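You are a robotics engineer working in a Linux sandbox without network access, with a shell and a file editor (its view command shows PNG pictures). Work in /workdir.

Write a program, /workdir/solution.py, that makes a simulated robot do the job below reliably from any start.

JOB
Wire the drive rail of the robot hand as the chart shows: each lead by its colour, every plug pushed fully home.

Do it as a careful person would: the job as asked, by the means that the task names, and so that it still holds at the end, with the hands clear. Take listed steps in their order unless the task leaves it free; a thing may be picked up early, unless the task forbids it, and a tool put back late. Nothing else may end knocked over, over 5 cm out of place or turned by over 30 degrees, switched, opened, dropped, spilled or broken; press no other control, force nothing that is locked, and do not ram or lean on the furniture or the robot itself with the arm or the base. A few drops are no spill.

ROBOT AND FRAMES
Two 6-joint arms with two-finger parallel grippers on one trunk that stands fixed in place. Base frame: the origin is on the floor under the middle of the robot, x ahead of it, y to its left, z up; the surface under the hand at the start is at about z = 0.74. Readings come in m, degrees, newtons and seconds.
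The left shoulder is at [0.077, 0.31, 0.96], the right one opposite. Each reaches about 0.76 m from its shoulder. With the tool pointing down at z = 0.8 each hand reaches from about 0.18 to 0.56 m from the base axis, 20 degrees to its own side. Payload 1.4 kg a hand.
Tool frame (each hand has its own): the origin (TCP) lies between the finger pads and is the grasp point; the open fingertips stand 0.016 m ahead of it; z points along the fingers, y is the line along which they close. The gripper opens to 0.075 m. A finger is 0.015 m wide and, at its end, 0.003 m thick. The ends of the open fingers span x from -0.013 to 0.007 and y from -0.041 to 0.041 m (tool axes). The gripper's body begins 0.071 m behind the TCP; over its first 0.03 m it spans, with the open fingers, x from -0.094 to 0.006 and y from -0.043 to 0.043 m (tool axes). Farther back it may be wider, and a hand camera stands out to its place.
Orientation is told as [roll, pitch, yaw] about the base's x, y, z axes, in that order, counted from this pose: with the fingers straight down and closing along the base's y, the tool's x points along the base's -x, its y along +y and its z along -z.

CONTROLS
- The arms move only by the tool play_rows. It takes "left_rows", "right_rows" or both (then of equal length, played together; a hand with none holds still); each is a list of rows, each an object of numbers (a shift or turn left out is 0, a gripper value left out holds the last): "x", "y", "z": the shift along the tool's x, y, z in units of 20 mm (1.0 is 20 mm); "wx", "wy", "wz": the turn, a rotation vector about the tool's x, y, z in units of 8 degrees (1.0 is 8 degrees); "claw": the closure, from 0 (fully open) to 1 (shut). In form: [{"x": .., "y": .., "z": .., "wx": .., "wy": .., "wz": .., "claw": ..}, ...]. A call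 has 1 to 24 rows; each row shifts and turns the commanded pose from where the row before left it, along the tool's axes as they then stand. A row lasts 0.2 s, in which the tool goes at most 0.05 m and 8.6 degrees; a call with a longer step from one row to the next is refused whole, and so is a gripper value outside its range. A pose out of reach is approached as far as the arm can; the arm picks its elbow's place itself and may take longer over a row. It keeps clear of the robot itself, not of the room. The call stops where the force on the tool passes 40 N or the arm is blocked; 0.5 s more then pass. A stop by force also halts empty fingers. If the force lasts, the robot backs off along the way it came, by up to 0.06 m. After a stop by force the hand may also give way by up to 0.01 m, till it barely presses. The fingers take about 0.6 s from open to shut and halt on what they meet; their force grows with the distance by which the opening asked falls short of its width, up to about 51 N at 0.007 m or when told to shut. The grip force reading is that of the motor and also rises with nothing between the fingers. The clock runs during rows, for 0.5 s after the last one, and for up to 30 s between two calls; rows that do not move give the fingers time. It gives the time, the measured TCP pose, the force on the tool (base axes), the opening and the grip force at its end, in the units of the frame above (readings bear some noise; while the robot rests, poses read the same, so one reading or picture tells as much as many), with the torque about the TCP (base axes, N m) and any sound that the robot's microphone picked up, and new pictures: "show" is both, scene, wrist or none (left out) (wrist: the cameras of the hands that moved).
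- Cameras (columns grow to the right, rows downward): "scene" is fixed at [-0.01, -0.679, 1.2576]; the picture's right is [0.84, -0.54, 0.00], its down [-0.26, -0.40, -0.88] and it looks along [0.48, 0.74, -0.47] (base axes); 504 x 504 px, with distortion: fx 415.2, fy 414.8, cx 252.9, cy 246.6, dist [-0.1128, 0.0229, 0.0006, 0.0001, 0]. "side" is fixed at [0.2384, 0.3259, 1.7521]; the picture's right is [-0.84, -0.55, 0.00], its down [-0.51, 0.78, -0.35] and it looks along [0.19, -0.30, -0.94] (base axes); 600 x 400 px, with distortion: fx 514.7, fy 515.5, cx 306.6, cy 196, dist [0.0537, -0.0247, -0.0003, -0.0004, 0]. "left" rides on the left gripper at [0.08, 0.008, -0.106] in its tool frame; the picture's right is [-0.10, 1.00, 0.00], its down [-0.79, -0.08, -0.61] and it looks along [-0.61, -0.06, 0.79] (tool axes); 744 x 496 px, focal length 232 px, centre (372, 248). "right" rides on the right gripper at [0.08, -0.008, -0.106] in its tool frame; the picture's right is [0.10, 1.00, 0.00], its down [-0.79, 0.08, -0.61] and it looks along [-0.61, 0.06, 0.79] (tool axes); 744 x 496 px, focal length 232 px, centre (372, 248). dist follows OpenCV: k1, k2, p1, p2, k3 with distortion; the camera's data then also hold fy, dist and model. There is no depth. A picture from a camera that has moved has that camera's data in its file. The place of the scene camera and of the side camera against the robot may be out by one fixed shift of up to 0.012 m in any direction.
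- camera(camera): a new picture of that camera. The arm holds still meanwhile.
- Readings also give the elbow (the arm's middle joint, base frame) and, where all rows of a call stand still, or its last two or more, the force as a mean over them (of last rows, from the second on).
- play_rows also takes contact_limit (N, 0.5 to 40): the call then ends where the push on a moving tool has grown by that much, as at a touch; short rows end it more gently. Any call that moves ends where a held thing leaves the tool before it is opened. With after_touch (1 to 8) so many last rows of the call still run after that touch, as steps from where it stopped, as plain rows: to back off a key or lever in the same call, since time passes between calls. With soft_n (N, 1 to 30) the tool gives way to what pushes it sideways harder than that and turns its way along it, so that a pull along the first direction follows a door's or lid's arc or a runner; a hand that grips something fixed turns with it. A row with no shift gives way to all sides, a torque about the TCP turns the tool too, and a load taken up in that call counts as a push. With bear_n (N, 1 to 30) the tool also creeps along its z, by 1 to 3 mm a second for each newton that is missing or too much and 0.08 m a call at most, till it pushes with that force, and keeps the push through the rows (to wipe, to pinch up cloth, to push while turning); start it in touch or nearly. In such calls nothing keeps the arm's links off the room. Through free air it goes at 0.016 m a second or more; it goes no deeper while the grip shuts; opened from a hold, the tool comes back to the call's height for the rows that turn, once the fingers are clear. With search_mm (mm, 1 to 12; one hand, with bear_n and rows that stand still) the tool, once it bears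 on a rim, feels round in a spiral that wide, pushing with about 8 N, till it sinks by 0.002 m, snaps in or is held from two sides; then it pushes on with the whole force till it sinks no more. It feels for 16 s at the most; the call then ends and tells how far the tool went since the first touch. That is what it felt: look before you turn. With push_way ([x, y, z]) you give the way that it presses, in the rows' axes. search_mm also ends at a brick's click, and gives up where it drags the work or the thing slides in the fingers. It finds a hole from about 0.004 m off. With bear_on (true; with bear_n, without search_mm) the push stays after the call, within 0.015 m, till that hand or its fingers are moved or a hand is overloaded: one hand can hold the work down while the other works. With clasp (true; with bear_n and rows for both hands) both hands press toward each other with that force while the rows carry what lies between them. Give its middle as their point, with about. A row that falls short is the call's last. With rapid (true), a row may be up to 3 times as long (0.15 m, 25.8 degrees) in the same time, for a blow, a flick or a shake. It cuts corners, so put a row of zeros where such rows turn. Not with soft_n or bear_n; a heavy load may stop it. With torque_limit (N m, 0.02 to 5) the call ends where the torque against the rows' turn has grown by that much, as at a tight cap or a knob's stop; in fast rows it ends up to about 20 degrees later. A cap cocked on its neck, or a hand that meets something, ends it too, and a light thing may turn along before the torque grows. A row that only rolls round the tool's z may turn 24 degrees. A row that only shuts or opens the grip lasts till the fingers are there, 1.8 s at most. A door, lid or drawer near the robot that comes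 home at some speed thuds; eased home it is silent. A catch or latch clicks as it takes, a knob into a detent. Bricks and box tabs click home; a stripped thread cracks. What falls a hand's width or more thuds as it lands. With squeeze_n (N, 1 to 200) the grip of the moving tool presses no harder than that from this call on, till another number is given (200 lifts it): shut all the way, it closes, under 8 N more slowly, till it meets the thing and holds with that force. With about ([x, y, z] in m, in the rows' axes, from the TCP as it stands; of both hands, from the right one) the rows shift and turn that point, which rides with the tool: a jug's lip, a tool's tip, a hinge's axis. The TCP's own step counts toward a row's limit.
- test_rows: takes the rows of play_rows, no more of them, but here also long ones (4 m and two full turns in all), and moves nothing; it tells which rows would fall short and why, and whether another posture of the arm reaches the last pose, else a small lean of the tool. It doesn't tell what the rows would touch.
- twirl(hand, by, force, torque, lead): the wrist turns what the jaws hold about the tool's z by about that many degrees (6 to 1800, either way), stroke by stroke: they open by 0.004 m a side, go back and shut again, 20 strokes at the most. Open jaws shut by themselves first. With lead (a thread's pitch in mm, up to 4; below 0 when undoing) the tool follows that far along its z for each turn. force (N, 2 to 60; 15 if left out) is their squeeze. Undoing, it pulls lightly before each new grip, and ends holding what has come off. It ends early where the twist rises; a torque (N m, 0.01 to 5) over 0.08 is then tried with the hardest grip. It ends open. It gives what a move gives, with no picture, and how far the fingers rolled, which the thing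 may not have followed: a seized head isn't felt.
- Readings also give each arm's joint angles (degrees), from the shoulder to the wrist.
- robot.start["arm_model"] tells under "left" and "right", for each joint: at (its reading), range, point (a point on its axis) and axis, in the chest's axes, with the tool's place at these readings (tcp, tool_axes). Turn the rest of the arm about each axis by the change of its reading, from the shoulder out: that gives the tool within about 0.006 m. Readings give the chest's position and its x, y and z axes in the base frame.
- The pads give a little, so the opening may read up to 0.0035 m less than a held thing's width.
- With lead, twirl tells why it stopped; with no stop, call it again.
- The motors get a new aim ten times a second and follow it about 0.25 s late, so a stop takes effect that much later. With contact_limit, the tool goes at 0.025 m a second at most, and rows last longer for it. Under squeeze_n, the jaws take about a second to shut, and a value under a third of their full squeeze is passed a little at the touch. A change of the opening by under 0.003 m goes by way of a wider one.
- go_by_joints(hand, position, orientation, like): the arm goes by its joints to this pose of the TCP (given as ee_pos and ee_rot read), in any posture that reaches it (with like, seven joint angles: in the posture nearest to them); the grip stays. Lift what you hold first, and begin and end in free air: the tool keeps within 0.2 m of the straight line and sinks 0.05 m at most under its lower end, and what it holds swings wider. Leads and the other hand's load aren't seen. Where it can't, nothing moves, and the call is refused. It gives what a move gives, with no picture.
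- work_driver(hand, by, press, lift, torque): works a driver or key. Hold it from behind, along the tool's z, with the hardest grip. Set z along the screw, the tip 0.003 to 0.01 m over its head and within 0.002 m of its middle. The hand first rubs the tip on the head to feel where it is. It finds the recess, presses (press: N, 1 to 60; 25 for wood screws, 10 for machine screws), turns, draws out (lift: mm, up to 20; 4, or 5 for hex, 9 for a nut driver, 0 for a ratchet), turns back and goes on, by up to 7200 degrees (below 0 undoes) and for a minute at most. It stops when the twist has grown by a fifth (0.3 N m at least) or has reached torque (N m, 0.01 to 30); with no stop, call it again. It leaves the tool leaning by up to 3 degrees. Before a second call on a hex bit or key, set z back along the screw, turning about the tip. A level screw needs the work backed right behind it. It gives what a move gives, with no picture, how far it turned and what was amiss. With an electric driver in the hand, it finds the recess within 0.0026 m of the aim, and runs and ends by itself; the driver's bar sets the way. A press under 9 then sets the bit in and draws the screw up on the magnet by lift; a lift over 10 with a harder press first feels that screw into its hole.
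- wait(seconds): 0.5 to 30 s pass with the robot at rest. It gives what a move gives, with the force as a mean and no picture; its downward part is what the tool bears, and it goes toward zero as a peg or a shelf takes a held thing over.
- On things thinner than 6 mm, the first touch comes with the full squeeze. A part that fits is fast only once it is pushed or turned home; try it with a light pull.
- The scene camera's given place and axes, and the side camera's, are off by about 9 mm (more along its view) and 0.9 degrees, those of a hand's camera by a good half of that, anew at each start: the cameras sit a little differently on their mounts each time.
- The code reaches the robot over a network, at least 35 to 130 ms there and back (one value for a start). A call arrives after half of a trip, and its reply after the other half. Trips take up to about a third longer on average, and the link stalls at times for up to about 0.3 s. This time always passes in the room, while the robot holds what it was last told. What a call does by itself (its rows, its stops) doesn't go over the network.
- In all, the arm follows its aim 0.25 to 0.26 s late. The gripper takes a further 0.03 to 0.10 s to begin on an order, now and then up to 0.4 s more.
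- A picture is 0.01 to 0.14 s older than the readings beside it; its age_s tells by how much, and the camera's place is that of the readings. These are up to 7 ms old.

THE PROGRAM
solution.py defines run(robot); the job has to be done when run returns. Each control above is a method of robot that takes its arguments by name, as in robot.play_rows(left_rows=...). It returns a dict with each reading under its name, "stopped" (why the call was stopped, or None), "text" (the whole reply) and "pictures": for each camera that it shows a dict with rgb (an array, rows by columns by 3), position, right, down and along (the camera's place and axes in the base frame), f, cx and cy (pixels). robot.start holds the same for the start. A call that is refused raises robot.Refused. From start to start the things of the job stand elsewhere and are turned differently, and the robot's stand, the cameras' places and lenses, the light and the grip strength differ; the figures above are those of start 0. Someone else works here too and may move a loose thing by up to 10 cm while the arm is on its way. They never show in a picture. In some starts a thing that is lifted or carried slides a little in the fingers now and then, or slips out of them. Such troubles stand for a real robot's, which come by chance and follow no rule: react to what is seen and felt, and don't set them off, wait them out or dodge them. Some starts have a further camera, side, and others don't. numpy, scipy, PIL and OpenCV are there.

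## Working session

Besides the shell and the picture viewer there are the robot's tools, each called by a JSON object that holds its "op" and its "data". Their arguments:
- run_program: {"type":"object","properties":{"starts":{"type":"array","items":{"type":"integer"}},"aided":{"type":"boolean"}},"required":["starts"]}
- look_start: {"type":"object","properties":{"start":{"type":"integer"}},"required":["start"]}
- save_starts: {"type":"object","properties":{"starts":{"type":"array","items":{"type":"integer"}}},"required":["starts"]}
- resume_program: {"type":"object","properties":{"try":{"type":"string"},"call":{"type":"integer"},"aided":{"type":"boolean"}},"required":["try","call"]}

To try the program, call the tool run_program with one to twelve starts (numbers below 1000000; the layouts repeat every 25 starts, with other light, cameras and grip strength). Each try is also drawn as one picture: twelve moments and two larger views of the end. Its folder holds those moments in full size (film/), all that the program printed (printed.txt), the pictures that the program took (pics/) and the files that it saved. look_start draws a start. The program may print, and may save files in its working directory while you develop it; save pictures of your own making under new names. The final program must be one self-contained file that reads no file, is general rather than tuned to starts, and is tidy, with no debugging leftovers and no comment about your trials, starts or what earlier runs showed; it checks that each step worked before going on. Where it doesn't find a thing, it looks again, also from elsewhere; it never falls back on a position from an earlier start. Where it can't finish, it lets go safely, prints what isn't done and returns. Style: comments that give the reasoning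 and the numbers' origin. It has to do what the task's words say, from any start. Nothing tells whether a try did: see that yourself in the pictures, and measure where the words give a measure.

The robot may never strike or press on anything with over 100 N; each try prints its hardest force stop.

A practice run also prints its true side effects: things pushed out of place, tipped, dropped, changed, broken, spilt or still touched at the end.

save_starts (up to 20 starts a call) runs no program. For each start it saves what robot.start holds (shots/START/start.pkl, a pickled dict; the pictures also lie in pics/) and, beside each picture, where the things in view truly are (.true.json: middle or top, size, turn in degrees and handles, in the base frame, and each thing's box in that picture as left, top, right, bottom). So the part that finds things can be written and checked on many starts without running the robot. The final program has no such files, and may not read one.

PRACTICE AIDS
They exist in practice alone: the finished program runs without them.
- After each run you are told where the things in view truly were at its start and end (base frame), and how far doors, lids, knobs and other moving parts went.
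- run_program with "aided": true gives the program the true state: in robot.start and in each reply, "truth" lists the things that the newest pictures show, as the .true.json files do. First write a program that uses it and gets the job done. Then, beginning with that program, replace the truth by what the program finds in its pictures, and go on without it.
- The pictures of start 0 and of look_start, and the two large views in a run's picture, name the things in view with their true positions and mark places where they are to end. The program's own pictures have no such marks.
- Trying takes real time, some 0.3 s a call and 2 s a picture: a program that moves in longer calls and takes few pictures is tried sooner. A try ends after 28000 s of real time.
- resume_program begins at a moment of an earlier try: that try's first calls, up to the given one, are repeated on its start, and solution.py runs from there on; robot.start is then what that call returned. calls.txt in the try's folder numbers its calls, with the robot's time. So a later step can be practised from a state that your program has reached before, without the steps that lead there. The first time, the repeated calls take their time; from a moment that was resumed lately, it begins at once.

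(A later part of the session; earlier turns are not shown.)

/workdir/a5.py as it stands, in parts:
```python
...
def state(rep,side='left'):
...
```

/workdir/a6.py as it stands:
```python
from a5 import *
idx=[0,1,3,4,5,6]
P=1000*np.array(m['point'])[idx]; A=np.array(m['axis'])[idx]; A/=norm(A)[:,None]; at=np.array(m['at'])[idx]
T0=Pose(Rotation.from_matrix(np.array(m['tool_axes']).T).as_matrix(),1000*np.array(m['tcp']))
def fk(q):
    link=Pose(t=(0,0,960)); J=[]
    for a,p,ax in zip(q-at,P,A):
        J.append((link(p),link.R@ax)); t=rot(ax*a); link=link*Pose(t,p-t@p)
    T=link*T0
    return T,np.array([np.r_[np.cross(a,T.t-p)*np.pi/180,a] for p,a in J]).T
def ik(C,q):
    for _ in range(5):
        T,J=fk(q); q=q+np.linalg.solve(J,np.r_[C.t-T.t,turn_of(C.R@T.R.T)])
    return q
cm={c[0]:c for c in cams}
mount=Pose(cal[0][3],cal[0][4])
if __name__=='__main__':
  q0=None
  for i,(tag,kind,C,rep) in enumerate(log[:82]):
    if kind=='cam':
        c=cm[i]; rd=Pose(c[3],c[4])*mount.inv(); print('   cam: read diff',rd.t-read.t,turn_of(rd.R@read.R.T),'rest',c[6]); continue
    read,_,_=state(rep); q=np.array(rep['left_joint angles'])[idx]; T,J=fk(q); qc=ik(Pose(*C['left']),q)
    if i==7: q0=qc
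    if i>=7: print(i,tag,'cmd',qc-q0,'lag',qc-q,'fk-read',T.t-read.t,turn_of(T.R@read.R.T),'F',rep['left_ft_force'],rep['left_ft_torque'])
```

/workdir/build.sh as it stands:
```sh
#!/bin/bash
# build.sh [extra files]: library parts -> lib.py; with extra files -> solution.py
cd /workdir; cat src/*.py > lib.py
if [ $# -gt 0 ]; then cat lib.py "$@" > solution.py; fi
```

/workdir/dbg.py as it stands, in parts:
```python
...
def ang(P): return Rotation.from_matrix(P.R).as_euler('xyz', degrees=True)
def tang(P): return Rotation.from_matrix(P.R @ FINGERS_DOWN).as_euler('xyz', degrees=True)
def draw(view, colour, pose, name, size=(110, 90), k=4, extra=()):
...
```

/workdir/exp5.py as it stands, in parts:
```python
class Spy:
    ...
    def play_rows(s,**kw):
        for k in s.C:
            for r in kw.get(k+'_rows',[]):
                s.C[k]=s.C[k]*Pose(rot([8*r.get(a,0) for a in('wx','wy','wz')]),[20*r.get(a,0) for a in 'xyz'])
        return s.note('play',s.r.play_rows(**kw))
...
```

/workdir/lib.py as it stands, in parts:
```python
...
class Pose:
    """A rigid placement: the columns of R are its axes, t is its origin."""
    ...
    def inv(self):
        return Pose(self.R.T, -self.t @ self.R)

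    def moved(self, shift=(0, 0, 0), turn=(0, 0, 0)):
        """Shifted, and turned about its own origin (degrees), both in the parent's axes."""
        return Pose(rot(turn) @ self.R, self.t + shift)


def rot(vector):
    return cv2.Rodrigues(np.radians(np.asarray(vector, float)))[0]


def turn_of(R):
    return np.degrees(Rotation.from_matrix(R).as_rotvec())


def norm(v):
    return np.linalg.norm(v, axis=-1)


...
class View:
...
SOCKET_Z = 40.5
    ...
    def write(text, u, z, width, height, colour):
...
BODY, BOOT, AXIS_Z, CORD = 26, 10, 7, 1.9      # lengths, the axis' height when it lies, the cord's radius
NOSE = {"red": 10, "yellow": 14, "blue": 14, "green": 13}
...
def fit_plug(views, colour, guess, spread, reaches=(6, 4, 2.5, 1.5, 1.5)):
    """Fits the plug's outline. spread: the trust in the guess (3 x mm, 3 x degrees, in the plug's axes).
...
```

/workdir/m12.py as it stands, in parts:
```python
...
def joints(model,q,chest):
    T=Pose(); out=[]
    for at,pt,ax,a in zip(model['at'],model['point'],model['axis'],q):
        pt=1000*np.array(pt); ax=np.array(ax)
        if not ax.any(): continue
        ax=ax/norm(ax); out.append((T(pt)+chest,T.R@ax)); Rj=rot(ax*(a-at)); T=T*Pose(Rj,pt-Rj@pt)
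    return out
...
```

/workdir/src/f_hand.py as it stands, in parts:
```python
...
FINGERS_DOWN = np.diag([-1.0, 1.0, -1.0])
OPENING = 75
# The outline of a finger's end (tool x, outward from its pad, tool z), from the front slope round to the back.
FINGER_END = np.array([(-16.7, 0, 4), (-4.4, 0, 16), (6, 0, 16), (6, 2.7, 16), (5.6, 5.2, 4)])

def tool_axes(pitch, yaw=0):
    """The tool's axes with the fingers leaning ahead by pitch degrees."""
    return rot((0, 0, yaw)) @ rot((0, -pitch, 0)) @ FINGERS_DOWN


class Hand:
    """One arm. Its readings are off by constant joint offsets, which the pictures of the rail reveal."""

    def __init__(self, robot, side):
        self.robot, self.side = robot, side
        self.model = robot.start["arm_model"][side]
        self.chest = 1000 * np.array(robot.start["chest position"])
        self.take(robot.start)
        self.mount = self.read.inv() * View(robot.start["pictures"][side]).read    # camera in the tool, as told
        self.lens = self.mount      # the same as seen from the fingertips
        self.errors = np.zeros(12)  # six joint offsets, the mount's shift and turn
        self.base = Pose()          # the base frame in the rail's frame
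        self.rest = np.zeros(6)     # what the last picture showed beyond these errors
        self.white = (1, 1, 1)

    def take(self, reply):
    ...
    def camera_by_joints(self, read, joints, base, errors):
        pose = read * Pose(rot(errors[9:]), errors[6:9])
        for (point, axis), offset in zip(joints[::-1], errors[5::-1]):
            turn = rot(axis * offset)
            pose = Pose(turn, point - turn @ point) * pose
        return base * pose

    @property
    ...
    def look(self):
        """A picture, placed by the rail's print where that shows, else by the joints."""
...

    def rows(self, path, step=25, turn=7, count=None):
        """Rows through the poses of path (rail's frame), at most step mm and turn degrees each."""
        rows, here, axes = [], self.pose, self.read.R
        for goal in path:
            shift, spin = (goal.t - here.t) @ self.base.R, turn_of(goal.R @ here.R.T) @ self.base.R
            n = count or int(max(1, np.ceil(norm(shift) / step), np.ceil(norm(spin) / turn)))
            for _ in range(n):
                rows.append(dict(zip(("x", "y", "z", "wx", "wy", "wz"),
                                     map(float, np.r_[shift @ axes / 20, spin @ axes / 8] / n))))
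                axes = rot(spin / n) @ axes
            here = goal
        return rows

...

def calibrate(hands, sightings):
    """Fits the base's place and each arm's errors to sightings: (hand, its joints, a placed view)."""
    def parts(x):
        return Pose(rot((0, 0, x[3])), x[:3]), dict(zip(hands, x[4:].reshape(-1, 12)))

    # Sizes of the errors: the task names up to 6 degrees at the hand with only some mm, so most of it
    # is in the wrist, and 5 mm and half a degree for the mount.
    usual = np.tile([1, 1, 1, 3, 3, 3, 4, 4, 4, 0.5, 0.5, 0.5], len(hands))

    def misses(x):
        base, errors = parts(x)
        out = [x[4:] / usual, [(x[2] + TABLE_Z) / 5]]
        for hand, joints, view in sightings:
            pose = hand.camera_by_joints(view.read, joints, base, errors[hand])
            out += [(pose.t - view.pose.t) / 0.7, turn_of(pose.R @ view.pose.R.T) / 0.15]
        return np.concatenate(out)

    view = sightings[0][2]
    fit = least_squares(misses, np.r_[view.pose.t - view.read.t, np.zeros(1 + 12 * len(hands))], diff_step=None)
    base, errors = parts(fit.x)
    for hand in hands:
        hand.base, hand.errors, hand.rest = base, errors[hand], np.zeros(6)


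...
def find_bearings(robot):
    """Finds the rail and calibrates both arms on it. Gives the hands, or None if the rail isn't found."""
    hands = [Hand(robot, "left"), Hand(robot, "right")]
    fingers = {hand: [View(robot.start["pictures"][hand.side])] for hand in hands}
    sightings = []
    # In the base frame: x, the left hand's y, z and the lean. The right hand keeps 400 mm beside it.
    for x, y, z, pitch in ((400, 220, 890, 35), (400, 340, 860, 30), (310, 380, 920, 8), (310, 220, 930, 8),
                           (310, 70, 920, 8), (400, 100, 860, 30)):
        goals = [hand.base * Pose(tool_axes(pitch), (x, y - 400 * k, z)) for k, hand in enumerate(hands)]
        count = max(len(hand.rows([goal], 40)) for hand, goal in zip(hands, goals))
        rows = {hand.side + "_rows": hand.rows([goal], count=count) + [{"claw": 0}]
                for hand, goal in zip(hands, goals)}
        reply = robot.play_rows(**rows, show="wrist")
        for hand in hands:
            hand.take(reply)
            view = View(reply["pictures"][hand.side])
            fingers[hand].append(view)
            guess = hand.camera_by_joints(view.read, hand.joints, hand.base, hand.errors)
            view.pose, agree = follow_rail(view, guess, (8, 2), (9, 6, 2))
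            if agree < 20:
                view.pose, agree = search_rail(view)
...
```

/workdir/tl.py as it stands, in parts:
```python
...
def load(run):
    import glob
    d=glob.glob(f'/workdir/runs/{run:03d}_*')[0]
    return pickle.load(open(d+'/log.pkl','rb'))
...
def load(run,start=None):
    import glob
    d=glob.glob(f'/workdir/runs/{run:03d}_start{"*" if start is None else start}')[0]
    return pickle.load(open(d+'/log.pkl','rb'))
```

```bash
cd /workdir && cat > a7.py <<'EOF'
from a6 import *
prev=None
for i,(tag,kind,C,rep) in enumerate(log):
    if kind=='cam': continue
    read,_,_=state(rep); C=Pose(*C['left'])
    if i>=7 and (i<45 or i>78): print(i,tag,f"{rep['time_s']:.1f}",'dC',C.t-prev[0].t,'dP',read.t-prev[1].t,'lag',C.t-read.t,turn_of(C.R@read.R.T).round(1),'F',rep['left_ft_force'], ('rest '+str(cm[i+1][6][:3].round(1))+str(cm[i+1][6][3:])) if i+1 in cm else '')
    prev=C,read
EOF
python3 a7.py | sed 's/  */ /g'
```

```text
7 wait 24.1 dC [0. 0. 0.] dP [-0.1 0.2 -0.1] lag [ 0.7 -0.81 -1.26] [-0.2 -0. -0.4] F [-0.1, 0.4, 2.2] rest [1.3 0.3 0.4][ 0.06 -0.01 0.17]
9 step 25.0 dC [ 0.39 0.03 -0.58] dP [ 0. 0.3 -1.9] lag [ 1.09 -1.07 0.05] [-0.1 -0.1 -0.2] F [2.6, -0.4, 0.2] 
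10 step 25.8 dC [ 0.38 0.03 -0.58] dP [-0.1 -0.4 -0.3] lag [ 1.58 -0.64 -0.22] [ 0. -0.2 0.1] F [1.9, -0.1, 1.0] 
11 step 26.5 dC [ 0.38 0.04 -0.57] dP [ 1.3 -0.3 -1.1] lag [ 0.66 -0.31 0.31] [ 0.1 -0.3 0.4] F [-4.0, 1.1, 2.1] 
12 step 27.3 dC [ 0.38 0.03 -0.57] dP [ 0.4 -0.4 -0.5] lag [0.64 0.13 0.23] [ 0.1 -0.1 0.5] F [-1.6, 1.2, 1.2] 
13 step 28.1 dC [ 0.37 0.03 -0.56] dP [ 1.4 -0.1 0.6] lag [-0.39 0.26 -0.92] [ 0.2 -0.1 0.3] F [-4.2, 1.7, 0.9] 
14 step 28.9 dC [ 0.38 0.02 -0.56] dP [ 0.1 -0.5 -0.2] lag [-0.11 0.78 -1.28] [-0.1 -0.1 0.5] F [0.6, 1.6, 1.8] 
15 step 29.6 dC [ 0.37 0.02 -0.54] dP [-0.2 0.7 -2.1] lag [0.45 0.1 0.28] [-0. -0.5 0.3] F [-5.3, 1.7, 1.5] 
16 wait 31.2 dC [0. 0. 0.] dP [ 0.1 -0.1 0.1] lag [0.35 0.2 0.18] [-0. -0.5 0.3] F [-2.4, 0.8, 1.4] rest [1.2 0.8 0.2][-0.03 0.03 0.15]
18 step 32.1 dC [ 0.37 0.02 -0.54] dP [0.6 0.2 0.2] lag [ 0.12 0.02 -0.56] [-0.2 -0.2 0.6] F [1.5, 0.4, 1.0] 
19 step 32.9 dC [ 0.36 0.02 -0.53] dP [ 0.6 0. -0.8] lag [-0.12 0.04 -0.29] [ 0.1 -0.2 0.4] F [0.0, 0.6, 1.5] 
20 step 33.7 dC [ 0.36 0.03 -0.52] dP [0. 0. 0.] lag [ 0.24 0.07 -0.81] [ 0.2 -0.4 0.8] F [0.2, -0.1, 2.6] 
21 step 34.5 dC [ 0.36 0.03 -0.52] dP [ 0.2 -0.2 -1.2] lag [ 0.4 0.29 -0.12] [ 0.1 -0.2 0.3] F [-2.9, 0.9, 2.1] 
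22 step 35.2 dC [ 0.35 0.02 -0.5 ] dP [ 0.5 0.6 -1.1] lag [ 0.25 -0.29 0.48] [-0.1 -0.2 0.6] F [2.2, 0.9, -0.2] 
23 step 36.0 dC [ 0.35 0.03 -0.49] dP [ 0.9 -0.2 0.6] lag [-0.3 -0.06 -0.62] [ 0. -0.1 0.2] F [0.5, 1.0, -0.8] 
24 step 36.8 dC [ 0.35 0.02 -0.48] dP [-0.1 0. -0.4] lag [ 0.15 -0.04 -0.7 ] [ 0.1 -0.4 0.4] F [-0.5, 0.5, 1.7] 
25 wait 38.4 dC [0. 0. 0.] dP [ 0. 0. -0.1] lag [ 0.15 -0.04 -0.6 ] [ 0.1 -0.4 0.4] F [-2.0, 0.0, 2.2] rest [1.4 0.5 0.2][-0.1 -0.01 0.16]
27 step 39.3 dC [-0.34 -0.02 0.48] dP [0. 0.1 0.2] lag [-0.19 -0.16 -0.32] [ 0.1 -0.2 0. ] F [-0.3, -0.7, -0.2] 
28 step 40.1 dC [-0.34 -0.02 0.48] dP [ 0. 0.4 -0.1] lag [-0.53 -0.58 0.26] [ 0.1 0. -0.2] F [0.0, -0.2, -0.5] 
29 step 40.9 dC [-0.35 -0.02 0.49] dP [ 0. -0.4 0.5] lag [-0.88 -0.21 0.25] [ 0.1 0.2 -0.5] F [2.2, -0.8, -2.1] 
30 step 41.6 dC [-0.34 -0.02 0.49] dP [-1.5 -0.2 0.1] lag [ 0.28 -0.02 0.64] [-0.2 0. -0.3] F [-0.1, 0.9, -3.1] 
31 step 42.4 dC [-0.35 -0.02 0.5 ] dP [0.1 0. 0.5] lag [-0.18 -0.05 0.63] [ 0.1 0.1 -0.4] F [3.1, -0.6, -3.4] 
32 step 43.2 dC [-0.36 -0.02 0.51] dP [ 0.1 -0.1 0.6] lag [-0.63 0.03 0.54] [ 0.1 0.3 -0.1] F [3.4, -1.0, -2.7] 
33 step 44.0 dC [-0.35 -0.03 0.51] dP [-0.2 0. 0.4] lag [-0.79 0.01 0.65] [ 0.2 -0. -0.4] F [-1.1, -0.7, -1.5] 
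34 wait 45.5 dC [0. 0. 0.] dP [0.1 0. 0.1] lag [-0.89 0.01 0.55] [ 0.2 -0. -0.4] F [-0.2, -0.7, -2.1] rest [ 1. -0.6 0.1][-0.01 0.06 -0.02]
36 step 46.5 dC [-0.36 -0.03 0.53] dP [-1.1 0. 0.6] lag [-0.15 -0.02 0.48] [ 0.1 0.1 -0.1] F [3.6, -1.2, -1.8] 
37 step 47.3 dC [-0.36 -0.03 0.53] dP [0.2 0.1 0.5] lag [-0.71 -0.14 0.51] [-0.1 0. -0.4] F [-1.1, -0.6, -2.7] 
38 step 48.1 dC [-0.37 -0.03 0.54] dP [-0.9 0.5 0.3] lag [-0.17 -0.67 0.75] [ 0.2 0.1 -0.4] F [-0.6, -0.1, -1.6] 
39 step 48.9 dC [-0.37 -0.02 0.55] dP [ 0.1 -0.2 1.6] lag [-0.64 -0.49 -0.29] [ 0.1 0.1 -0.4] F [5.3, -1.1, -4.2] 
40 step 49.7 dC [-0.37 -0.03 0.56] dP [-1.6 -0.8 -1. ] lag [0.58 0.28 1.26] [-0.1 -0. -0.1] F [-1.4, 0.0, -1.8] 
41 step 50.5 dC [-0.37 -0.03 0.56] dP [ 0.8 -0.1 1. ] lag [-0.59 0.34 0.83] [ 0.2 0.2 -0.2] F [-1.8, -0.8, -2.3] 
42 step 51.3 dC [-0.38 -0.03 0.58] dP [-0.3 0.6 0.4] lag [-0.67 -0.28 1. ] [-0.1 0.1 -0.4] F [-0.4, 0.3, -2.2] 
43 wait 52.9 dC [0. 0. 0.] dP [0.1 0. 0.1] lag [-0.77 -0.28 0.9 ] [-0.1 0.1 -0.4] F [-1.5, -0.4, -2.3] rest [ 1. -0.4 0.1][ 0.06 0.03 -0.02]
79 wait 82.0 dC [0. 0. 0.] dP [ 0.2 -0.2 0.2] lag [ 0.08 -0.33 -0.44] [ 0.1 -0.1 0.3] F [-2.9, 0.1, -0.4] rest [1.2 0.7 0.3][0.02 0.03 0.09]
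81 rand 83.0 dC [17.27 0.41 11.04] dP [14.8 0.2 8.5] lag [ 2.55 -0.11 2.1 ] [ 0.1 -0.5 0.4] F [0.3, 1.3, -2.7] 
82 wait 84.1 dC [0. 0. 0.] dP [ 0.1 -0.1 0. ] lag [ 2.45 -0.01 2.1 ] [ 0.1 -0.5 0.4] F [-0.9, 0.6, -1.0] 
83 rand 85.0 dC [-27.64 7.44 -19.01] dP [-24. 7. -16.3] lag [-1.19 0.43 -0.61] [ 0.3 0.3 -0. ] F [-3.9, 0.5, 1.9] 
84 wait 86.1 dC [0. 0. 0.] dP [-0.1 -0.3 0.1] lag [-1.09 0.73 -0.71] [ 0.3 0.3 -0. ] F [0.0, -0.8, 0.6] rest [ 1.4 -0.2 0.3][0.01 0.02 0.08]
86 rand 87.1 dC [17.6 -5.8 12.63] dP [15.2 -5.2 11.2] lag [1.31 0.13 0.72] [-0.1 -0.3 0.3] F [1.0, 0.8, -4.7] 
87 wait 88.1 dC [0. 0. 0.] dP [ 0.1 -0.1 0. ] lag [1.21 0.23 0.72] [-0.1 -0.3 0.3] F [0.2, 1.3, -2.5] 
88 rand 88.9 dC [7.9 1.94 2.06] dP [7.5 2.8 2.1] lag [ 1.61 -0.63 0.68] [-0.4 -0.1 0.2] F [-3.4, -0.3, 1.1] 
89 wait 90.0 dC [0. 0. 0.] dP [0.1 0.2 0. ] lag [ 1.51 -0.83 0.68] [-0.4 -0.1 0.2] F [-4.2, -0.6, 1.7] rest [ 0.9 -0.5 0.3][ 0.07 0.06 -0.07]
91 rand 91.0 dC [-29.48 -0.98 -17.27] dP [-27.4 -1.6 -15.7] lag [-0.57 -0.22 -0.89] [-0.2 0.4 0.1] F [-3.5, 0.8, 1.8] 
92 wait 92.1 dC [0. 0. 0.] dP [ 0.1 -0.1 0.1] lag [-0.67 -0.12 -0.99] [-0.2 0.4 0.1] F [-2.9, 1.3, 0.5] 
93 rand 93.0 dC [15.92 -3.39 8.71] dP [14.3 -3. 8.3] lag [ 0.95 -0.51 -0.59] [ 0. -0.1 -0.3] F [-4.4, 0.8, 1.2] 
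94 wait 94.1 dC [0. 0. 0.] dP [0.1 0. 0.1] lag [ 0.85 -0.51 -0.69] [ 0. -0.1 -0.3] F [-2.9, 0.4, 0.7] rest [1.2 0.6 0.4][ 0.08 -0.02 0.2 ]
96 rand 95.0 dC [-3.77 3.31 -7.98] dP [-3.9 2.6 -8.2] lag [ 0.97 0.2 -0.47] [ 0.2 -0.1 -0. ] F [-0.8, -0.5, 3.0] 
97 wait 96.1 dC [0. 0. 0.] dP [-0.1 0.1 -0.1] lag [ 1.07 0.1 -0.37] [ 0.2 -0.1 -0.1] F [0.2, -0.3, 2.5] 
98 rand 96.9 dC [-2.76 -7.86 4.62] dP [-2.8 -6.6 3.6] lag [ 1.11 -1.15 0.65] [-0.5 0.1 0.2] F [0.5, 0.9, -2.7] 
99 wait 98.0 dC [0. 0. 0.] dP [0.1 0. 0. ] lag [ 1.01 -1.15 0.65] [-0.5 0.1 0.2] F [0.8, 1.1, -3.2] rest [ 0.9 0.8 -0.1][0.13 0.07 0.18]
101 rand 98.9 dC [ 8.67 17.81 -2.24] dP [ 8.5 15.4 -1.6] lag [1.18 1.25 0.01] [ 0.2 -0.2 -0.2] F [0.9, -0.6, 0.3] 
102 wait 100.0 dC [0. 0. 0.] dP [-0.1 0.2 -0.1] lag [1.28 1.05 0.11] [ 0.3 -0.3 -0.1] F [-0.8, -0.2, 0.5] 
103 rand 100.7 dC [ -5.23 -12.9 3.71] dP [ -4.6 -10.7 2.7] lag [ 0.66 -1.15 1.12] [-0.2 0.1 -0.3] F [-0.4, 0.1, -3.1] 
104 wait 101.8 dC [0. 0. 0.] dP [0.1 0. 0. ] lag [ 0.56 -1.15 1.12] [-0.2 0.2 -0.2] F [1.4, 1.0, -3.6] rest [1.1 0.8 0. ][0.11 0.06 0.28]
106 rand 102.7 dC [ 8.67 -3.02 4.48] dP [ 6.8 -3.4 4.5] lag [ 2.43 -0.77 1.09] [-0.1 -0.5 0.2] F [-2.5, 1.1, -0.5] 
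107 wait 103.8 dC [0. 0. 0.] dP [ 0.1 -0.1 0.1] lag [ 2.33 -0.67 0.99] [-0.1 -0.4 0.2] F [-2.4, 1.4, 0.0] 
108 rand 104.6 dC [ 4.17 6.25 -5.27] dP [ 5.6 5.5 -3.7] lag [ 0.9 0.09 -0.58] [ 0. -0. 0.3] F [-1.0, -0.1, 1.6] 
109 wait 105.7 dC [0. 0. 0.] dP [-0.1 0. -0.1] lag [ 1. 0.09 -0.48] [ 0. -0.1 0.3] F [-0.7, -0.3, 2.9] rest [ 1.2 -0.4 0.4][-0.03 0.03 -0.11]
111 rand 106.6 dC [-8.69 -2.51 -4.67] dP [-7. -2. -4.1] lag [-0.69 -0.42 -1.05] [0. 0.4 0.4] F [1.2, -0.5, 0.5] 
112 wait 107.7 dC [0. 0. 0.] dP [-0.1 0. -0.1] lag [-0.59 -0.42 -0.95] [0. 0.4 0.4] F [1.5, 0.8, 1.2] 
113 rand 108.5 dC [-2.89 -6.05 2.44] dP [-2.8 -5.4 1. ] lag [-0.67 -1.07 0.49] [ 0.1 -0.1 -0.4] F [2.3, -0.5, -2.3] 
114 wait 109.5 dC [0. 0. 0.] dP [ 0.1 -0.2 0.4] lag [-0.77 -0.87 0.09] [ 0.1 0. -0.3] F [1.2, -0.1, -2.2] rest [1.1 0.5 0.2][0.06 0.11 0.28]
116 rand 110.4 dC [-10.2 0.46 -6.92] dP [-10.1 0.3 -5.2] lag [-0.87 -0.71 -1.63] [ 0.2 0.4 -0.3] F [-2.5, 0.2, -0.9] 
117 wait 111.5 dC [0. 0. 0.] dP [ 0.1 -0.4 -0.2] lag [-0.97 -0.31 -1.43] [ 0.2 0.3 -0.2] F [-3.8, 0.3, 1.3] 
118 rand 112.3 dC [9.77 6.75 3.04] dP [8.3 6.3 2.6] lag [ 0.5 0.14 -0.99] [ 0.2 -0. 0.3] F [-3.9, 1.4, 1.1] 
119 wait 113.4 dC [0. 0. 0.] dP [0. 0. 0.] lag [ 0.5 0.14 -0.99] [ 0.2 -0. 0.3] F [-2.3, 0.5, 0.3] rest [1.3 0.5 0.3][-0.04 0.02 0.15]
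121 rand 114.3 dC [-9.79 4.51 -6.64] dP [-8.1 5. -6.4] lag [-1.18 -0.35 -1.23] [-0. 0.1 -0.2] F [-2.1, -0.8, 0.2] 
122 wait 115.4 dC [0. 0. 0.] dP [-0.1 0.2 -0.2] lag [-1.08 -0.55 -1.03] [-0. 0.1 -0.2] F [-0.5, -0.4, 1.9] 
123 rand 116.2 dC [ 13.6 -11.69 7.66] dP [ 11.7 -11.4 6.6] lag [ 0.82 -0.84 0.03] [-0. -0.3 0. ] F [-4.5, 1.1, 1.7] 
124 wait 117.2 dC [0. 0. 0.] dP [ 0.2 -0.2 0.1] lag [ 0.62 -0.64 -0.07] [-0. -0.3 0. ] F [-2.6, 0.9, 1.1] rest [1.2 0.8 0.4][0.05 0.05 0.21]
126 rand 118.2 dC [ 9.03 16.11 4.14] dP [ 9.3 14.8 3.6] lag [0.35 0.66 0.46] [ 0.2 -0.4 -0. ] F [4.7, -1.9, -2.1] 
127 wait 119.3 dC [0. 0. 0.] dP [-0.1 0. -0.2] lag [0.45 0.66 0.66] [ 0.3 -0.4 0. ] F [2.4, -0.3, -1.1] 
128 rand 120.0 dC [-3.91 -6.14 -0.5 ] dP [-3.9 -5.2 -1.5] lag [ 0.44 -0.28 1.66] [ 0.3 -0.3 0.1] F [4.1, -0.2, -1.6] 
129 wait 121.1 dC [0. 0. 0.] dP [ 0. 0. -0.1] lag [ 0.44 -0.28 1.76] [ 0.3 -0.3 0.1] F [4.5, 0.1, -2.0] rest [0.9 0.7 0.3][0.04 0.14 0.22]
131 goto 122.5 dC [ 27.62 -60.16 -5.4 ] dP [ 29.3 -59.8 -1.9] lag [-1.24 -0.64 -1.74] [0.2 0.4 0.3] F [-5.0, 1.1, 2.0] rest [ 1.1 -0.1 0.6][ 0.07 0.04 -0.06]
133 push 123.6 dC [ 2.5 0.02 -0.02] dP [ 3.2 -0.4 -0.1] lag [-1.94 -0.22 -1.66] [0.2 0.4 0.3] F [-4.0, 1.4, 0.5] 
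134 push 124.7 dC [ 2.5 0.02 -0.02] dP [ 0.2 -0.3 -1.2] lag [ 0.36 0.1 -0.48] [0.1 0. 0.3] F [-7.7, 2.4, 4.1] rest [ 1. -0.3 0.8][ 0.06 0.03 -0.09]
136 push 125.8 dC [ 2.5 0.02 -0. ] dP [-0.2 0.3 -0.6] lag [ 3.06 -0.17 0.12] [-0. -0.6 0.3] F [-7.3, 1.7, 3.5] 
137 push 126.8 dC [2.5 0.02 0.02] dP [-0.7 0.2 -0.8] lag [ 6.26 -0.35 0.95] [-0.2 -1.3 0.2] F [-8.5, 1.9, 4.9] rest [ 0.6 -0.6 0.9][ 0.08 0.06 -0.11]
139 push 127.9 dC [2.5 0.02 0.06] dP [-0.3 0.4 -1.4] lag [ 9.06 -0.73 2.4 ] [-0.2 -2.1 0.2] F [-10.8, -0.3, 7.0] 
140 push 128.9 dC [2.5 0.02 0.09] dP [-0.2 0.1 -0.6] lag [11.76 -0.81 3.09] [-0.3 -2.6 0.3] F [-13.1, -0.3, 9.1] rest [ 0.5 -0.8 1.5][ 0.06 0.09 -0.17]
142 push 130.1 dC [2.5 0.02 0.11] dP [-0.8 0.3 -0.8] lag [15.05 -1.08 4. ] [-0.5 -3.4 0.3] F [-15.3, 0.4, 10.8] 
143 push 131.0 dC [2.5 0.02 0.15] dP [-0.3 0.3 -0.4] lag [17.85 -1.36 4.55] [-0.4 -3.9 0.3] F [-17.1, -0.3, 12.8] rest [-0.1 -1.3 1.7][ 0.03 0.11 -0.2 ]
145 push 132.2 dC [2.49 0.03 0.17] dP [-0.1 -0.1 -0.3] lag [20.44 -1.24 5.02] [-0.5 -4.7 0.3] F [-19.6, -1.1, 13.9] 
146 push 133.1 dC [2.49 0.02 0.2 ] dP [-0.5 0.5 -0.7] lag [23.43 -1.71 5.92] [-0.7 -5.4 0.3] F [-21.9, -0.5, 18.1] rest [-0.5 -1.1 2.4][ 0.02 0.09 -0.2 ]
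148 push 134.3 dC [2.49 0.02 0.23] dP [-0.4 0.3 -0.2] lag [26.32 -1.99 6.35] [-0.7 -6.1 0.3] F [-24.5, -1.2, 20.1] 
149 push 135.2 dC [2.49 0.03 0.26] dP [-0.5 0.1 -0.6] lag [29.31 -2.07 7.22] [-0.8 -6.9 0.3] F [-23.7, -2.1, 21.7] rest [-0.6 -1.5 2.7][ 0.01 0.12 -0.25]
151 push 136.4 dC [2.48 0.02 0.3 ] dP [-0.2 0.1 -0.2] lag [31.99 -2.14 7.72] [-0.8 -7.4 0.4] F [-27.7, -0.1, 23.8] 
152 push 137.3 dC [2.48 0.03 0.32] dP [-0.5 0.1 0.4] lag [34.97 -2.21 7.64] [-0.9 -8.1 0.3] F [-27.6, -0.2, 25.4] rest [-0.9 -1.7 3.1][ 0. 0.11 -0.25]
154 push 138.5 dC [-2.48 -0.03 -0.35] dP [-0.2 -0.1 -0.4] lag [32.7 -2.14 7.69] [-0.8 -7.8 0.4] F [-16.3, -1.4, 22.0] 
155 push 139.5 dC [-2.48 -0.03 -0.34] dP [ 0.2 0. -0.1] lag [30.02 -2.17 7.45] [-0.7 -7.3 0.4] F [-15.5, -3.5, 19.4] rest [-0.6 -1.5 2.4][ 0. 0.15 -0.25]
157 push 140.6 dC [-2.48 -0.03 -0.32] dP [ 0.4 -0.6 -0.2] lag [27.14 -1.6 7.33] [-0.6 -6.7 0.4] F [-13.1, -1.6, 17.6] 
158 push 141.6 dC [-2.48 -0.03 -0.29] dP [ 0.2 -0.2 -0.4] lag [24.46 -1.43 7.44] [-0.5 -6. 0.4] F [-10.7, -1.1, 13.3] rest [ 0. -1.1 1.9][ 0.02 0.17 -0.21]
160 push 142.7 dC [-2.49 -0.03 -0.26] dP [ 0.2 -0.2 0. ] lag [21.77 -1.25 7.18] [-0.4 -5.5 0.4] F [-10.5, -0.8, 12.9] 
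161 push 143.7 dC [-2.49 -0.03 -0.24] dP [ 0.3 -0.1 0.4] lag [18.98 -1.18 6.55] [-0.3 -4.8 0.4] F [-7.2, -2.3, 9.2] rest [ 0. -0.8 1.4][ 0.02 0.18 -0.18]
163 push 144.8 dC [-2.49 -0.03 -0.21] dP [ 0.4 -0.1 -0.1] lag [16.09 -1.11 6.44] [-0.2 -4.1 0.4] F [-5.3, -2.6, 7.0] 
164 push 145.8 dC [-2.49 -0.03 -0.18] dP [ 0.2 -0.5 0. ] lag [13.4 -0.64 6.26] [-0.1 -3.3 0.5] F [-2.1, -0.9, 2.5] rest [ 0.5 -0.5 0.7][ 0.02 0.22 -0.16]
166 push 147.0 dC [-2.5 -0.03 -0.14] dP [ 0.4 -0.2 0.4] lag [10.5 -0.47 5.72] [ 0.1 -2.6 0.5] F [2.4, -1.2, -2.0] 
167 push 147.9 dC [-2.5 -0.03 -0.11] dP [ 0.6 -0.2 1. ] lag [ 7.4 -0.3 4.61] [ 0.2 -1.9 0.4] F [3.4, -0.7, -2.9] rest [ 0.7 -0.4 0.3][ 0.03 0.22 -0.11]
169 push 149.1 dC [-2.5 -0.03 -0.08] dP [ 0.6 -0.2 1.9] lag [ 4.3 -0.13 2.63] [ 0.2 -1.1 0.4] F [3.8, -0.9, -1.6] 
170 push 150.1 dC [-2.5 -0.03 -0.05] dP [ 0.1 -0.3 0.8] lag [1.71 0.14 1.78] [ 0.2 -0.6 0.4] F [4.3, -1.2, -2.8] rest [1.1 0.4 0.2][0.05 0.14 0.1 ]
172 push 151.4 dC [-2.5 -0.03 -0.02] dP [-2.1 0.5 0.7] lag [ 1.31 -0.39 1.05] [ 0.2 -0.5 0.4] F [4.3, -1.3, -3.2] 
173 push 152.4 dC [-2.5 -0.03 -0.02] dP [-2.3 -0.2 -0.3] lag [ 1.11 -0.22 1.33] [ 0.1 -0.4 0.4] F [4.3, -0.7, -2.7] rest [1.3 1.1 0.3][0.06 0.13 0.18]
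```

```bash
cd /workdir && python3 - <<'EOF'
s=open('src/f_hand.py').read()
a=s.index('    def rows(self, path'); b=s.index('def calibrate(')
s=s[:a]+'''    def aim_for(self, goal, push=None):
        """The command that brings the true TCP to goal; with push (a point and newtons), also presses there."""
        here = self.pose
        aim = self.read.moved((goal.t - here.t) @ self.base.R, turn_of(goal.R @ here.R.T) @ self.base.R)
        if push is None:
            return aim
        point, force = self.read(here.inv()(push[0])), np.asarray(push[1]) @ self.base.R
        torques = np.array([axis @ np.cross(point - on_axis, force) for on_axis, axis in self.joints])
        return bent(self.joints, torques / STIFFNESS) * aim

    def rows(self, aims, step=25, turn=7, count=None):
        """Rows from the present command through aims, at most step mm and turn degrees each."""
        rows = []
        for aim in aims:
            shift, spin = aim.t - self.aim.t, turn_of(aim.R @ self.aim.R.T)
            n = count or int(max(1, np.ceil(norm(shift) / step), np.ceil(norm(spin) / turn)))
            for _ in range(n):
                rows.append(dict(zip(("x", "y", "z", "wx", "wy", "wz"),
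                                     map(float, np.r_[shift @ self.aim.R / 20, spin @ self.aim.R / 8] / n))))
                self.aim = self.aim.moved(shift / n, spin / n)
        return rows

    def play(self, rows, **options):
        """Plays rows, 24 a call; gives the reason for a stop, or None."""
        for first in range(0, len(rows), 24):
            self.take(self.robot.play_rows(**{self.side + "_rows": rows[first:first + 24]}, **options))
            if self.reply["stopped"]:
                self.aim = self.read
                return self.reply["stopped"]
        return None

    def move(self, *path, step=25, opening=None, **options):
        rows = self.rows([self.aim_for(goal) for goal in path], step)
        if opening is not None:
            rows[0]["claw"] = 1 - opening / OPENING
        return self.play(rows, **options)

    def grip(self, opening, **options):
        self.play([{"claw": 1 - opening / OPENING}], **options)


'''+s[b:]
s=s.replace('''class Hand:''','''def bent(joints, angles):
    """How the hand moves when the joints turn by these further degrees."""
    pose = Pose()
    for (point, axis), angle in zip(joints, angles):
        turn = rot(axis * angle)
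        pose = pose * Pose(turn, point - turn @ point)
    return pose


class Hand:''')
s=s.replace('''        pose = read * Pose(rot(errors[9:]), errors[6:9])
        for (point, axis), offset in zip(joints[::-1], errors[5::-1]):
            turn = rot(axis * offset)
            pose = Pose(turn, point - turn @ point) * pose
        return base * pose
''','''        return base * bent(joints, errors[:6]) * read * Pose(rot(errors[9:]), errors[6:9])
''')
s=s.replace('''        self.take(robot.start)
''','''        self.take(robot.start)
        self.aim = self.read        # the commanded pose, in the base frame
''')
s=s.replace('''OPENING = 75
''','''OPENING = 75
STIFFNESS = np.array([4400, 10000, 8000, 340, 340, 340])    # N mm a degree, from pressing on a module
''')
s=s.replace('''        goals = [hand.base * Pose(tool_axes(pitch), (x, y - 400 * k, z)) for k, hand in enumerate(hands)]
        count = max(len(hand.rows([goal], 40)) for hand, goal in zip(hands, goals))
        rows = {hand.side + "_rows": hand.rows([goal], count=count) + [{"claw": 0}]
                for hand, goal in zip(hands, goals)}
''','''        aims = [Pose(tool_axes(pitch), (x, y - 400 * k, z)) for k in range(2)]
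        count = max(5, *(int(norm(aim.t - hand.aim.t) / 40) + 1 for hand, aim in zip(hands, aims)))
        rows = {hand.side + "_rows": hand.rows([aim], count=count) + [{"claw": 0}]
                for hand, aim in zip(hands, aims)}
''')
open('src/f_hand.py','w').write(s)
EOF
cat >> dbg.py <<'EOF'
def truth_plugs(hand,reply=None):
    out=[]
    for t in (reply or hand.reply)['truth']:
        if 'plug' in t['name']:
            c=t['name'].split()[0]; L=BODY+BOOT+NOSE[c]
            out.append((c,hand.base*Pose(rot((0,0,t['yaw']+90)),1000*np.array(t['centre']))*Pose(t=(L/2-NOSE[c],0,0))))
    return out
def extra_text(h): return [l for l in h.reply['text'].split('\n') if not l.startswith(('left','right','chest','time'))]
def say(h,s): print(f"{h.reply['time_s']:.0f} {s}: pose {h.pose.t} {tang(h.pose)} lag {h.aim.t-h.read.t} F {h.force} w {h.width:.1f} rest {h.rest[:3]} {h.reply['stopped'] or ''} {extra_text(h) or ''}")
def save_state(name,hands,**more):
    pickle.dump(([{k:(('P',v.R,v.t) if isinstance(v,Pose) else v) for k,v in h.__dict__.items() if k!='robot'} for h in hands],{k:(('P',v.R,v.t) if isinstance(v,Pose) else v) for k,v in more.items()}),open(name,'wb'))
def load_state(name,robot):
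    hs,more=pickle.load(open(name,'rb')); out=[]
    fix=lambda d:{k:(Pose(v[1],v[2]) if isinstance(v,tuple) and len(v)==3 and isinstance(v[0],str) and v[0]=='P' else v) for k,v in d.items()}
    for d in hs:
        h=Hand.__new__(Hand); h.__dict__=fix(d); h.robot=robot; out.append(h)
    return out,fix(more)
EOF
cat > exp6.py <<'EOF'
HEEL=np.array([6,0,16.]); PITCH=35
def pick(h,colour,plug):
    def grasp(plug,lift):
        R=tool_axes(PITCH,ang(plug)[2]); p=plug([-20,0,0]); p[2]=lift
        return Pose(R,p-R@HEEL)
    h.move(h.pose.moved((0,0,max(0,110-h.pose.t[2]))),grasp(plug,100),opening=30)
    h.move(grasp(plug,25)); v=h.look(); say(h,'hover')
    plug,sh=fit_plug([v],colour,plug,(5,5,.7,1,1.5,8)); draw(v,colour,plug,'hover')
    h.move(grasp(plug,6)); v=h.look(); say(h,'low')
    plug,sh=fit_plug([v],colour,plug,(5,5,.7,1,1.5,8)); print(' plug',plug.t,ang(plug),sh,v.agree); draw(v,colour,plug,'low')
    h.move(grasp(plug,1.5)); say(h,'down'); print(' heel',h.pose(HEEL))
    h.grip(0); h.move(h.pose.moved((0,0,15)),step=8); v=h.look()
    p2,sh=fit_plug([v],colour,plug.moved((0,0,15)),(1,3,2,1,3,4)); print(' plug',p2.t,ang(p2),sh,v.agree); draw(v,colour,p2,'lifted')
    return h.pose.inv()*p2
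def run(robot):
    L,R=find_bearings(robot)
    P=truth_plugs(L,robot.start); colour,u='blue',292
    held=pick(L,*P[5]); h=L
    at=lambda x,y=0,z=0: Pose(t=(x-NOSE[colour],-u+y,SOCKET_Z+z))*held.inv()
    h.move(h.pose.moved((0,0,25)),at(-25),step=15); h.look()
    R.move(Pose(tool_axes(30,20),(-70,-u-150,130)),Pose(tool_axes(30,30),(-35,-u-125,60)),opening=75); R.look()
    h.move(at(-4,0,-3)); h.look(); say(h,'near')
    save_state('state.pkl',[L,R],held=held)
    def show(name):
        v=h.look(); p=h.pose*held; p2,sh=fit_plug([v],colour,p,(.7,1,1.5,1,4,1),(3,2,1.5,1.5))
        say(h,name); print('     tip',p([NOSE[colour],0,0])-[0,-u,SOCKET_Z],ang(p),'fit',p2([NOSE[colour],0,0])-[0,-u,SOCKET_Z],ang(p2),f'{sh:.2f}',v.agree)
        o=R.look(); draw(o,colour,p,name+f' {o.agree}',size=(73,60),k=6,extra=[(0,-u,SOCKET_Z)])
    def press(x,y,z,F,name):
        h.play(h.rows([h.aim_for(at(x,y,z),((x,-u+y,SOCKET_Z+z),(F,0,0)))],step=4)+[{}]); show(name)
    show('near')
    press(-1,0,-3,0,'x-1'); press(0,0,-3,1,'F1'); press(0,0,-3,2,'F2')
    for z in np.arange(-2.5,2.1,.5):
        x=(h.pose*held)([NOSE[colour],0,0])[0]
        if x>2.5: break
        press(x,0,z,2,f'z{z}')
    for F in (2,4,4,6,6,8,10,12,14):
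        x=(h.pose*held)([NOSE[colour],0,0])[0]
        press(min(x+1.5,NOSE[colour]),0,0,F,f'F{F}')
EOF
./build.sh dbg.py exp6.py
```

```text
(no output)
```

{"op": "run_program", "data": {"starts": [4], "aided": true}}

```text
start 4: the program ran to its end; ended at 67 s after 86 calls; force stops 0; side effects: rail lead touch b is still touched; picture: runs/009_start4/film.png
truly, at the start (base frame, m): red lead middle [0.348, 0.41, 0.743]; red plug middle [0.456, 0.429, 0.747], turned -93.0 degrees; red plug middle [0.453, 0.381, 0.747], turned -93.0 degrees; yellow lead middle [0.275, 0.216, 0.743]; yellow plug middle [0.374, 0.248, 0.747], turned -85.0 degrees; yellow plug middle [0.378, 0.201, 0.747], turned -85.0 degrees; blue lead middle [0.325, 0.116, 0.743]; blue plug middle [0.418, 0.149, 0.747], turned -85.0 degrees; blue plug middle [0.422, 0.101, 0.747], turned -84.0 degrees; green lead middle [0.354, 0.034, 0.743]; green plug middle [0.441, 0.048, 0.747], turned -97.0 degrees; green plug middle [0.436, 0.001, 0.747], turned -97.0 degrees; green lead middle [0.282, -0.083, 0.743]; green plug middle [0.368, -0.062, 0.747], turned -92.0 degrees; green plug middle [0.366, -0.11, 0.747], turned -92.0 degrees; green lead middle [0.326, -0.185, 0.743]
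truly, at the end (base frame, m): red lead middle [0.348, 0.41, 0.743]; red plug middle [0.456, 0.429, 0.747], turned -93.0 degrees; red plug middle [0.453, 0.381, 0.747], turned -93.0 degrees; yellow lead middle [0.275, 0.216, 0.743]; yellow plug middle [0.374, 0.248, 0.747], turned -85.0 degrees; yellow plug middle [0.378, 0.201, 0.747], turned -85.0 degrees; blue lead middle [0.371, 0.094, 0.756]; blue plug middle [0.434, 0.165, 0.747], turned -64.0 degrees; blue plug middle [0.479, 0.093, 0.781], turned -90.0 degrees; green lead middle [0.354, 0.034, 0.743]; green plug middle [0.441, 0.048, 0.747], turned -97.0 degrees; green plug middle [0.436, 0.001, 0.747], turned -97.0 degrees; green lead middle [0.282, -0.083, 0.743]; green plug middle [0.368, -0.062, 0.747], turned -92.0 degrees; green plug middle [0.366, -0.11, 0.747], turned -92.0 degrees; green lead middle [0.326, -0.185, 0.743]
 5.6 -0.8  3.6] F [-0.4 -0.7 -2.1] w 12.2 rest [ 0.5  0.3 -0.1]  
     tip [ 0.6 -0.1 -1. ] [-0.3  0.2  0.1] fit [ 0.8  0.4 -1. ] [-0.3 -0.2  0.5] 0.91 21
51 z1.0: pose [ -38.3 -292.4   52.9] [ -0.1 -31.2   0.6] lag [ 5.1 -0.5  3.4] F [-1.9  0.5 -2.3] w 12.2 rest [0.3 0.  0.2]  
     tip [ 1.  -0.6  0.5] [-0.3  0.   0.1] fit [1.2 0.1 0.5] [-0.4 -0.2  0.7] 0.92 21
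52 z1.5: pose [ -36.5 -292.7   54. ] [ -0.  -31.5   0.6] lag [ 4.2 -0.2  2.8] F [-4.2  2.3 -1.6] w 12.2 rest [ 0.6 -0.2  0.3]  
     tip [ 2.8 -0.8  1.7] [-0.3 -0.2  0.2] fit [2.9 0.1 1.5] [-0.3 -0.2  0.8] 0.87 21
54 F2: pose [ -35.4 -292.3   54. ] [  0.  -31.4   0.5] lag [ 5.9 -0.5  1.4] F [-7.4  2.1  1.2] w 12.2 rest [ 0.3 -0.1  0.6]  
     tip [ 4.  -0.4  1.7] [-0.2 -0.1  0.1] fit [ 4.2 -0.1  1.8] [-0.3 -0.9  0.3] 0.78 21
56 F4: pose [ -34.3 -292.6   54.4] [ -0.  -31.2   0.4] lag [11.9 -1.3  3.4] F [-7.3  1.4  2.1] w 12.2 rest [ 0.2 -0.3  0.6]  
     tip [ 5.  -0.8  2. ] [-0.2  0.   0. ] fit [5.  0.3 3. ] [-0.3 -2.7  0.8] 0.80 20
57 F4: pose [ -32.6 -292.2   54.1] [ -0.  -31.3   0.6] lag [11.3 -1.3  4. ] F [-6.8  2.   2.8] w 12.2 rest [ 0.2 -0.4  0.6]  
     tip [ 6.7 -0.3  1.7] [-0.2 -0.   0.1] fit [6.8 0.2 2.6] [-0.3 -2.2  0.8] 0.88 19
58 F6: pose [ -31.5 -292.2   53.7] [ -0.2 -31.2   0.5] lag [17.2 -2.   6.6] F [-9.8  3.5  3.5] w 12.2 rest [-0.2 -0.2  0.4]  
     tip [ 7.8 -0.5  1.3] [-0.4  0.1 -0. ] fit [7.9 0.1 2.1] [-0.5 -1.2  0.5] 0.85 17
60 F6: pose [ -31.5 -292.3   53.9] [  0.1 -30.9   0.4] lag [18.5 -2.3  6.9] F [-7.1 -1.4  3.4] w 12.2 rest [-0.5 -0.6  0.3]  
     tip [ 7.7 -0.5  1.2] [-0.1  0.4 -0. ] fit [7.8 0.2 1.9] [-0.2 -0.7  0.5] 0.85 17
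62 F8: pose [ -31.  -292.4   54.3] [ -0.1 -30.9   0.4] lag [23.7 -2.7  9.7] F [-7.9 -0.6  5.2] w 12.2 rest [-0.7 -0.6  0.7]  
     tip [ 8.2 -0.7  1.7] [-0.3  0.4 -0.1] fit [8.2 0.3 1.7] [-0.3 -0.5  0.5] 0.91 17
63 F10: pose [ -30.5 -292.2   54.1] [ -0.2 -30.9   0.5] lag [29.3 -3.  12.5] F [-12.8   3.3   3.3] w 12.2 rest [-1.1 -0.3  0.5]  
     tip [ 8.7 -0.5  1.5] [-0.4  0.4 -0. ] fit [8.9 0.1 1.6] [-0.4 -0.4  0.3] 0.76 17
65 F12: pose [ -30.  -292.5   53.9] [ -0.2 -30.9   0.5] lag [34.5 -4.1 16. ] F [-6.7 -2.3  4.1] w 12.2 rest [-1.7 -0.8  0.2]  
     tip [ 9.3 -0.8  1.3] [-0.4  0.4 -0.1] fit [9.4 0.1 1.5] [-0.5 -0.5  0.3] 0.83 17
67 F14: pose [ -29.8 -292.3   54.1] [ -0.4 -30.8   0.5] lag [40.3 -4.5 19.9] F [-14.3   0.7   5.6] w 12.2 rest [-2.1 -0.9  0.4]  
     tip [ 9.4 -0.7  1.4] [-0.6  0.5 -0.1] fit [9.5 0.2 1.8] [-0.7 -0.8  0.6] 0.92 17
```

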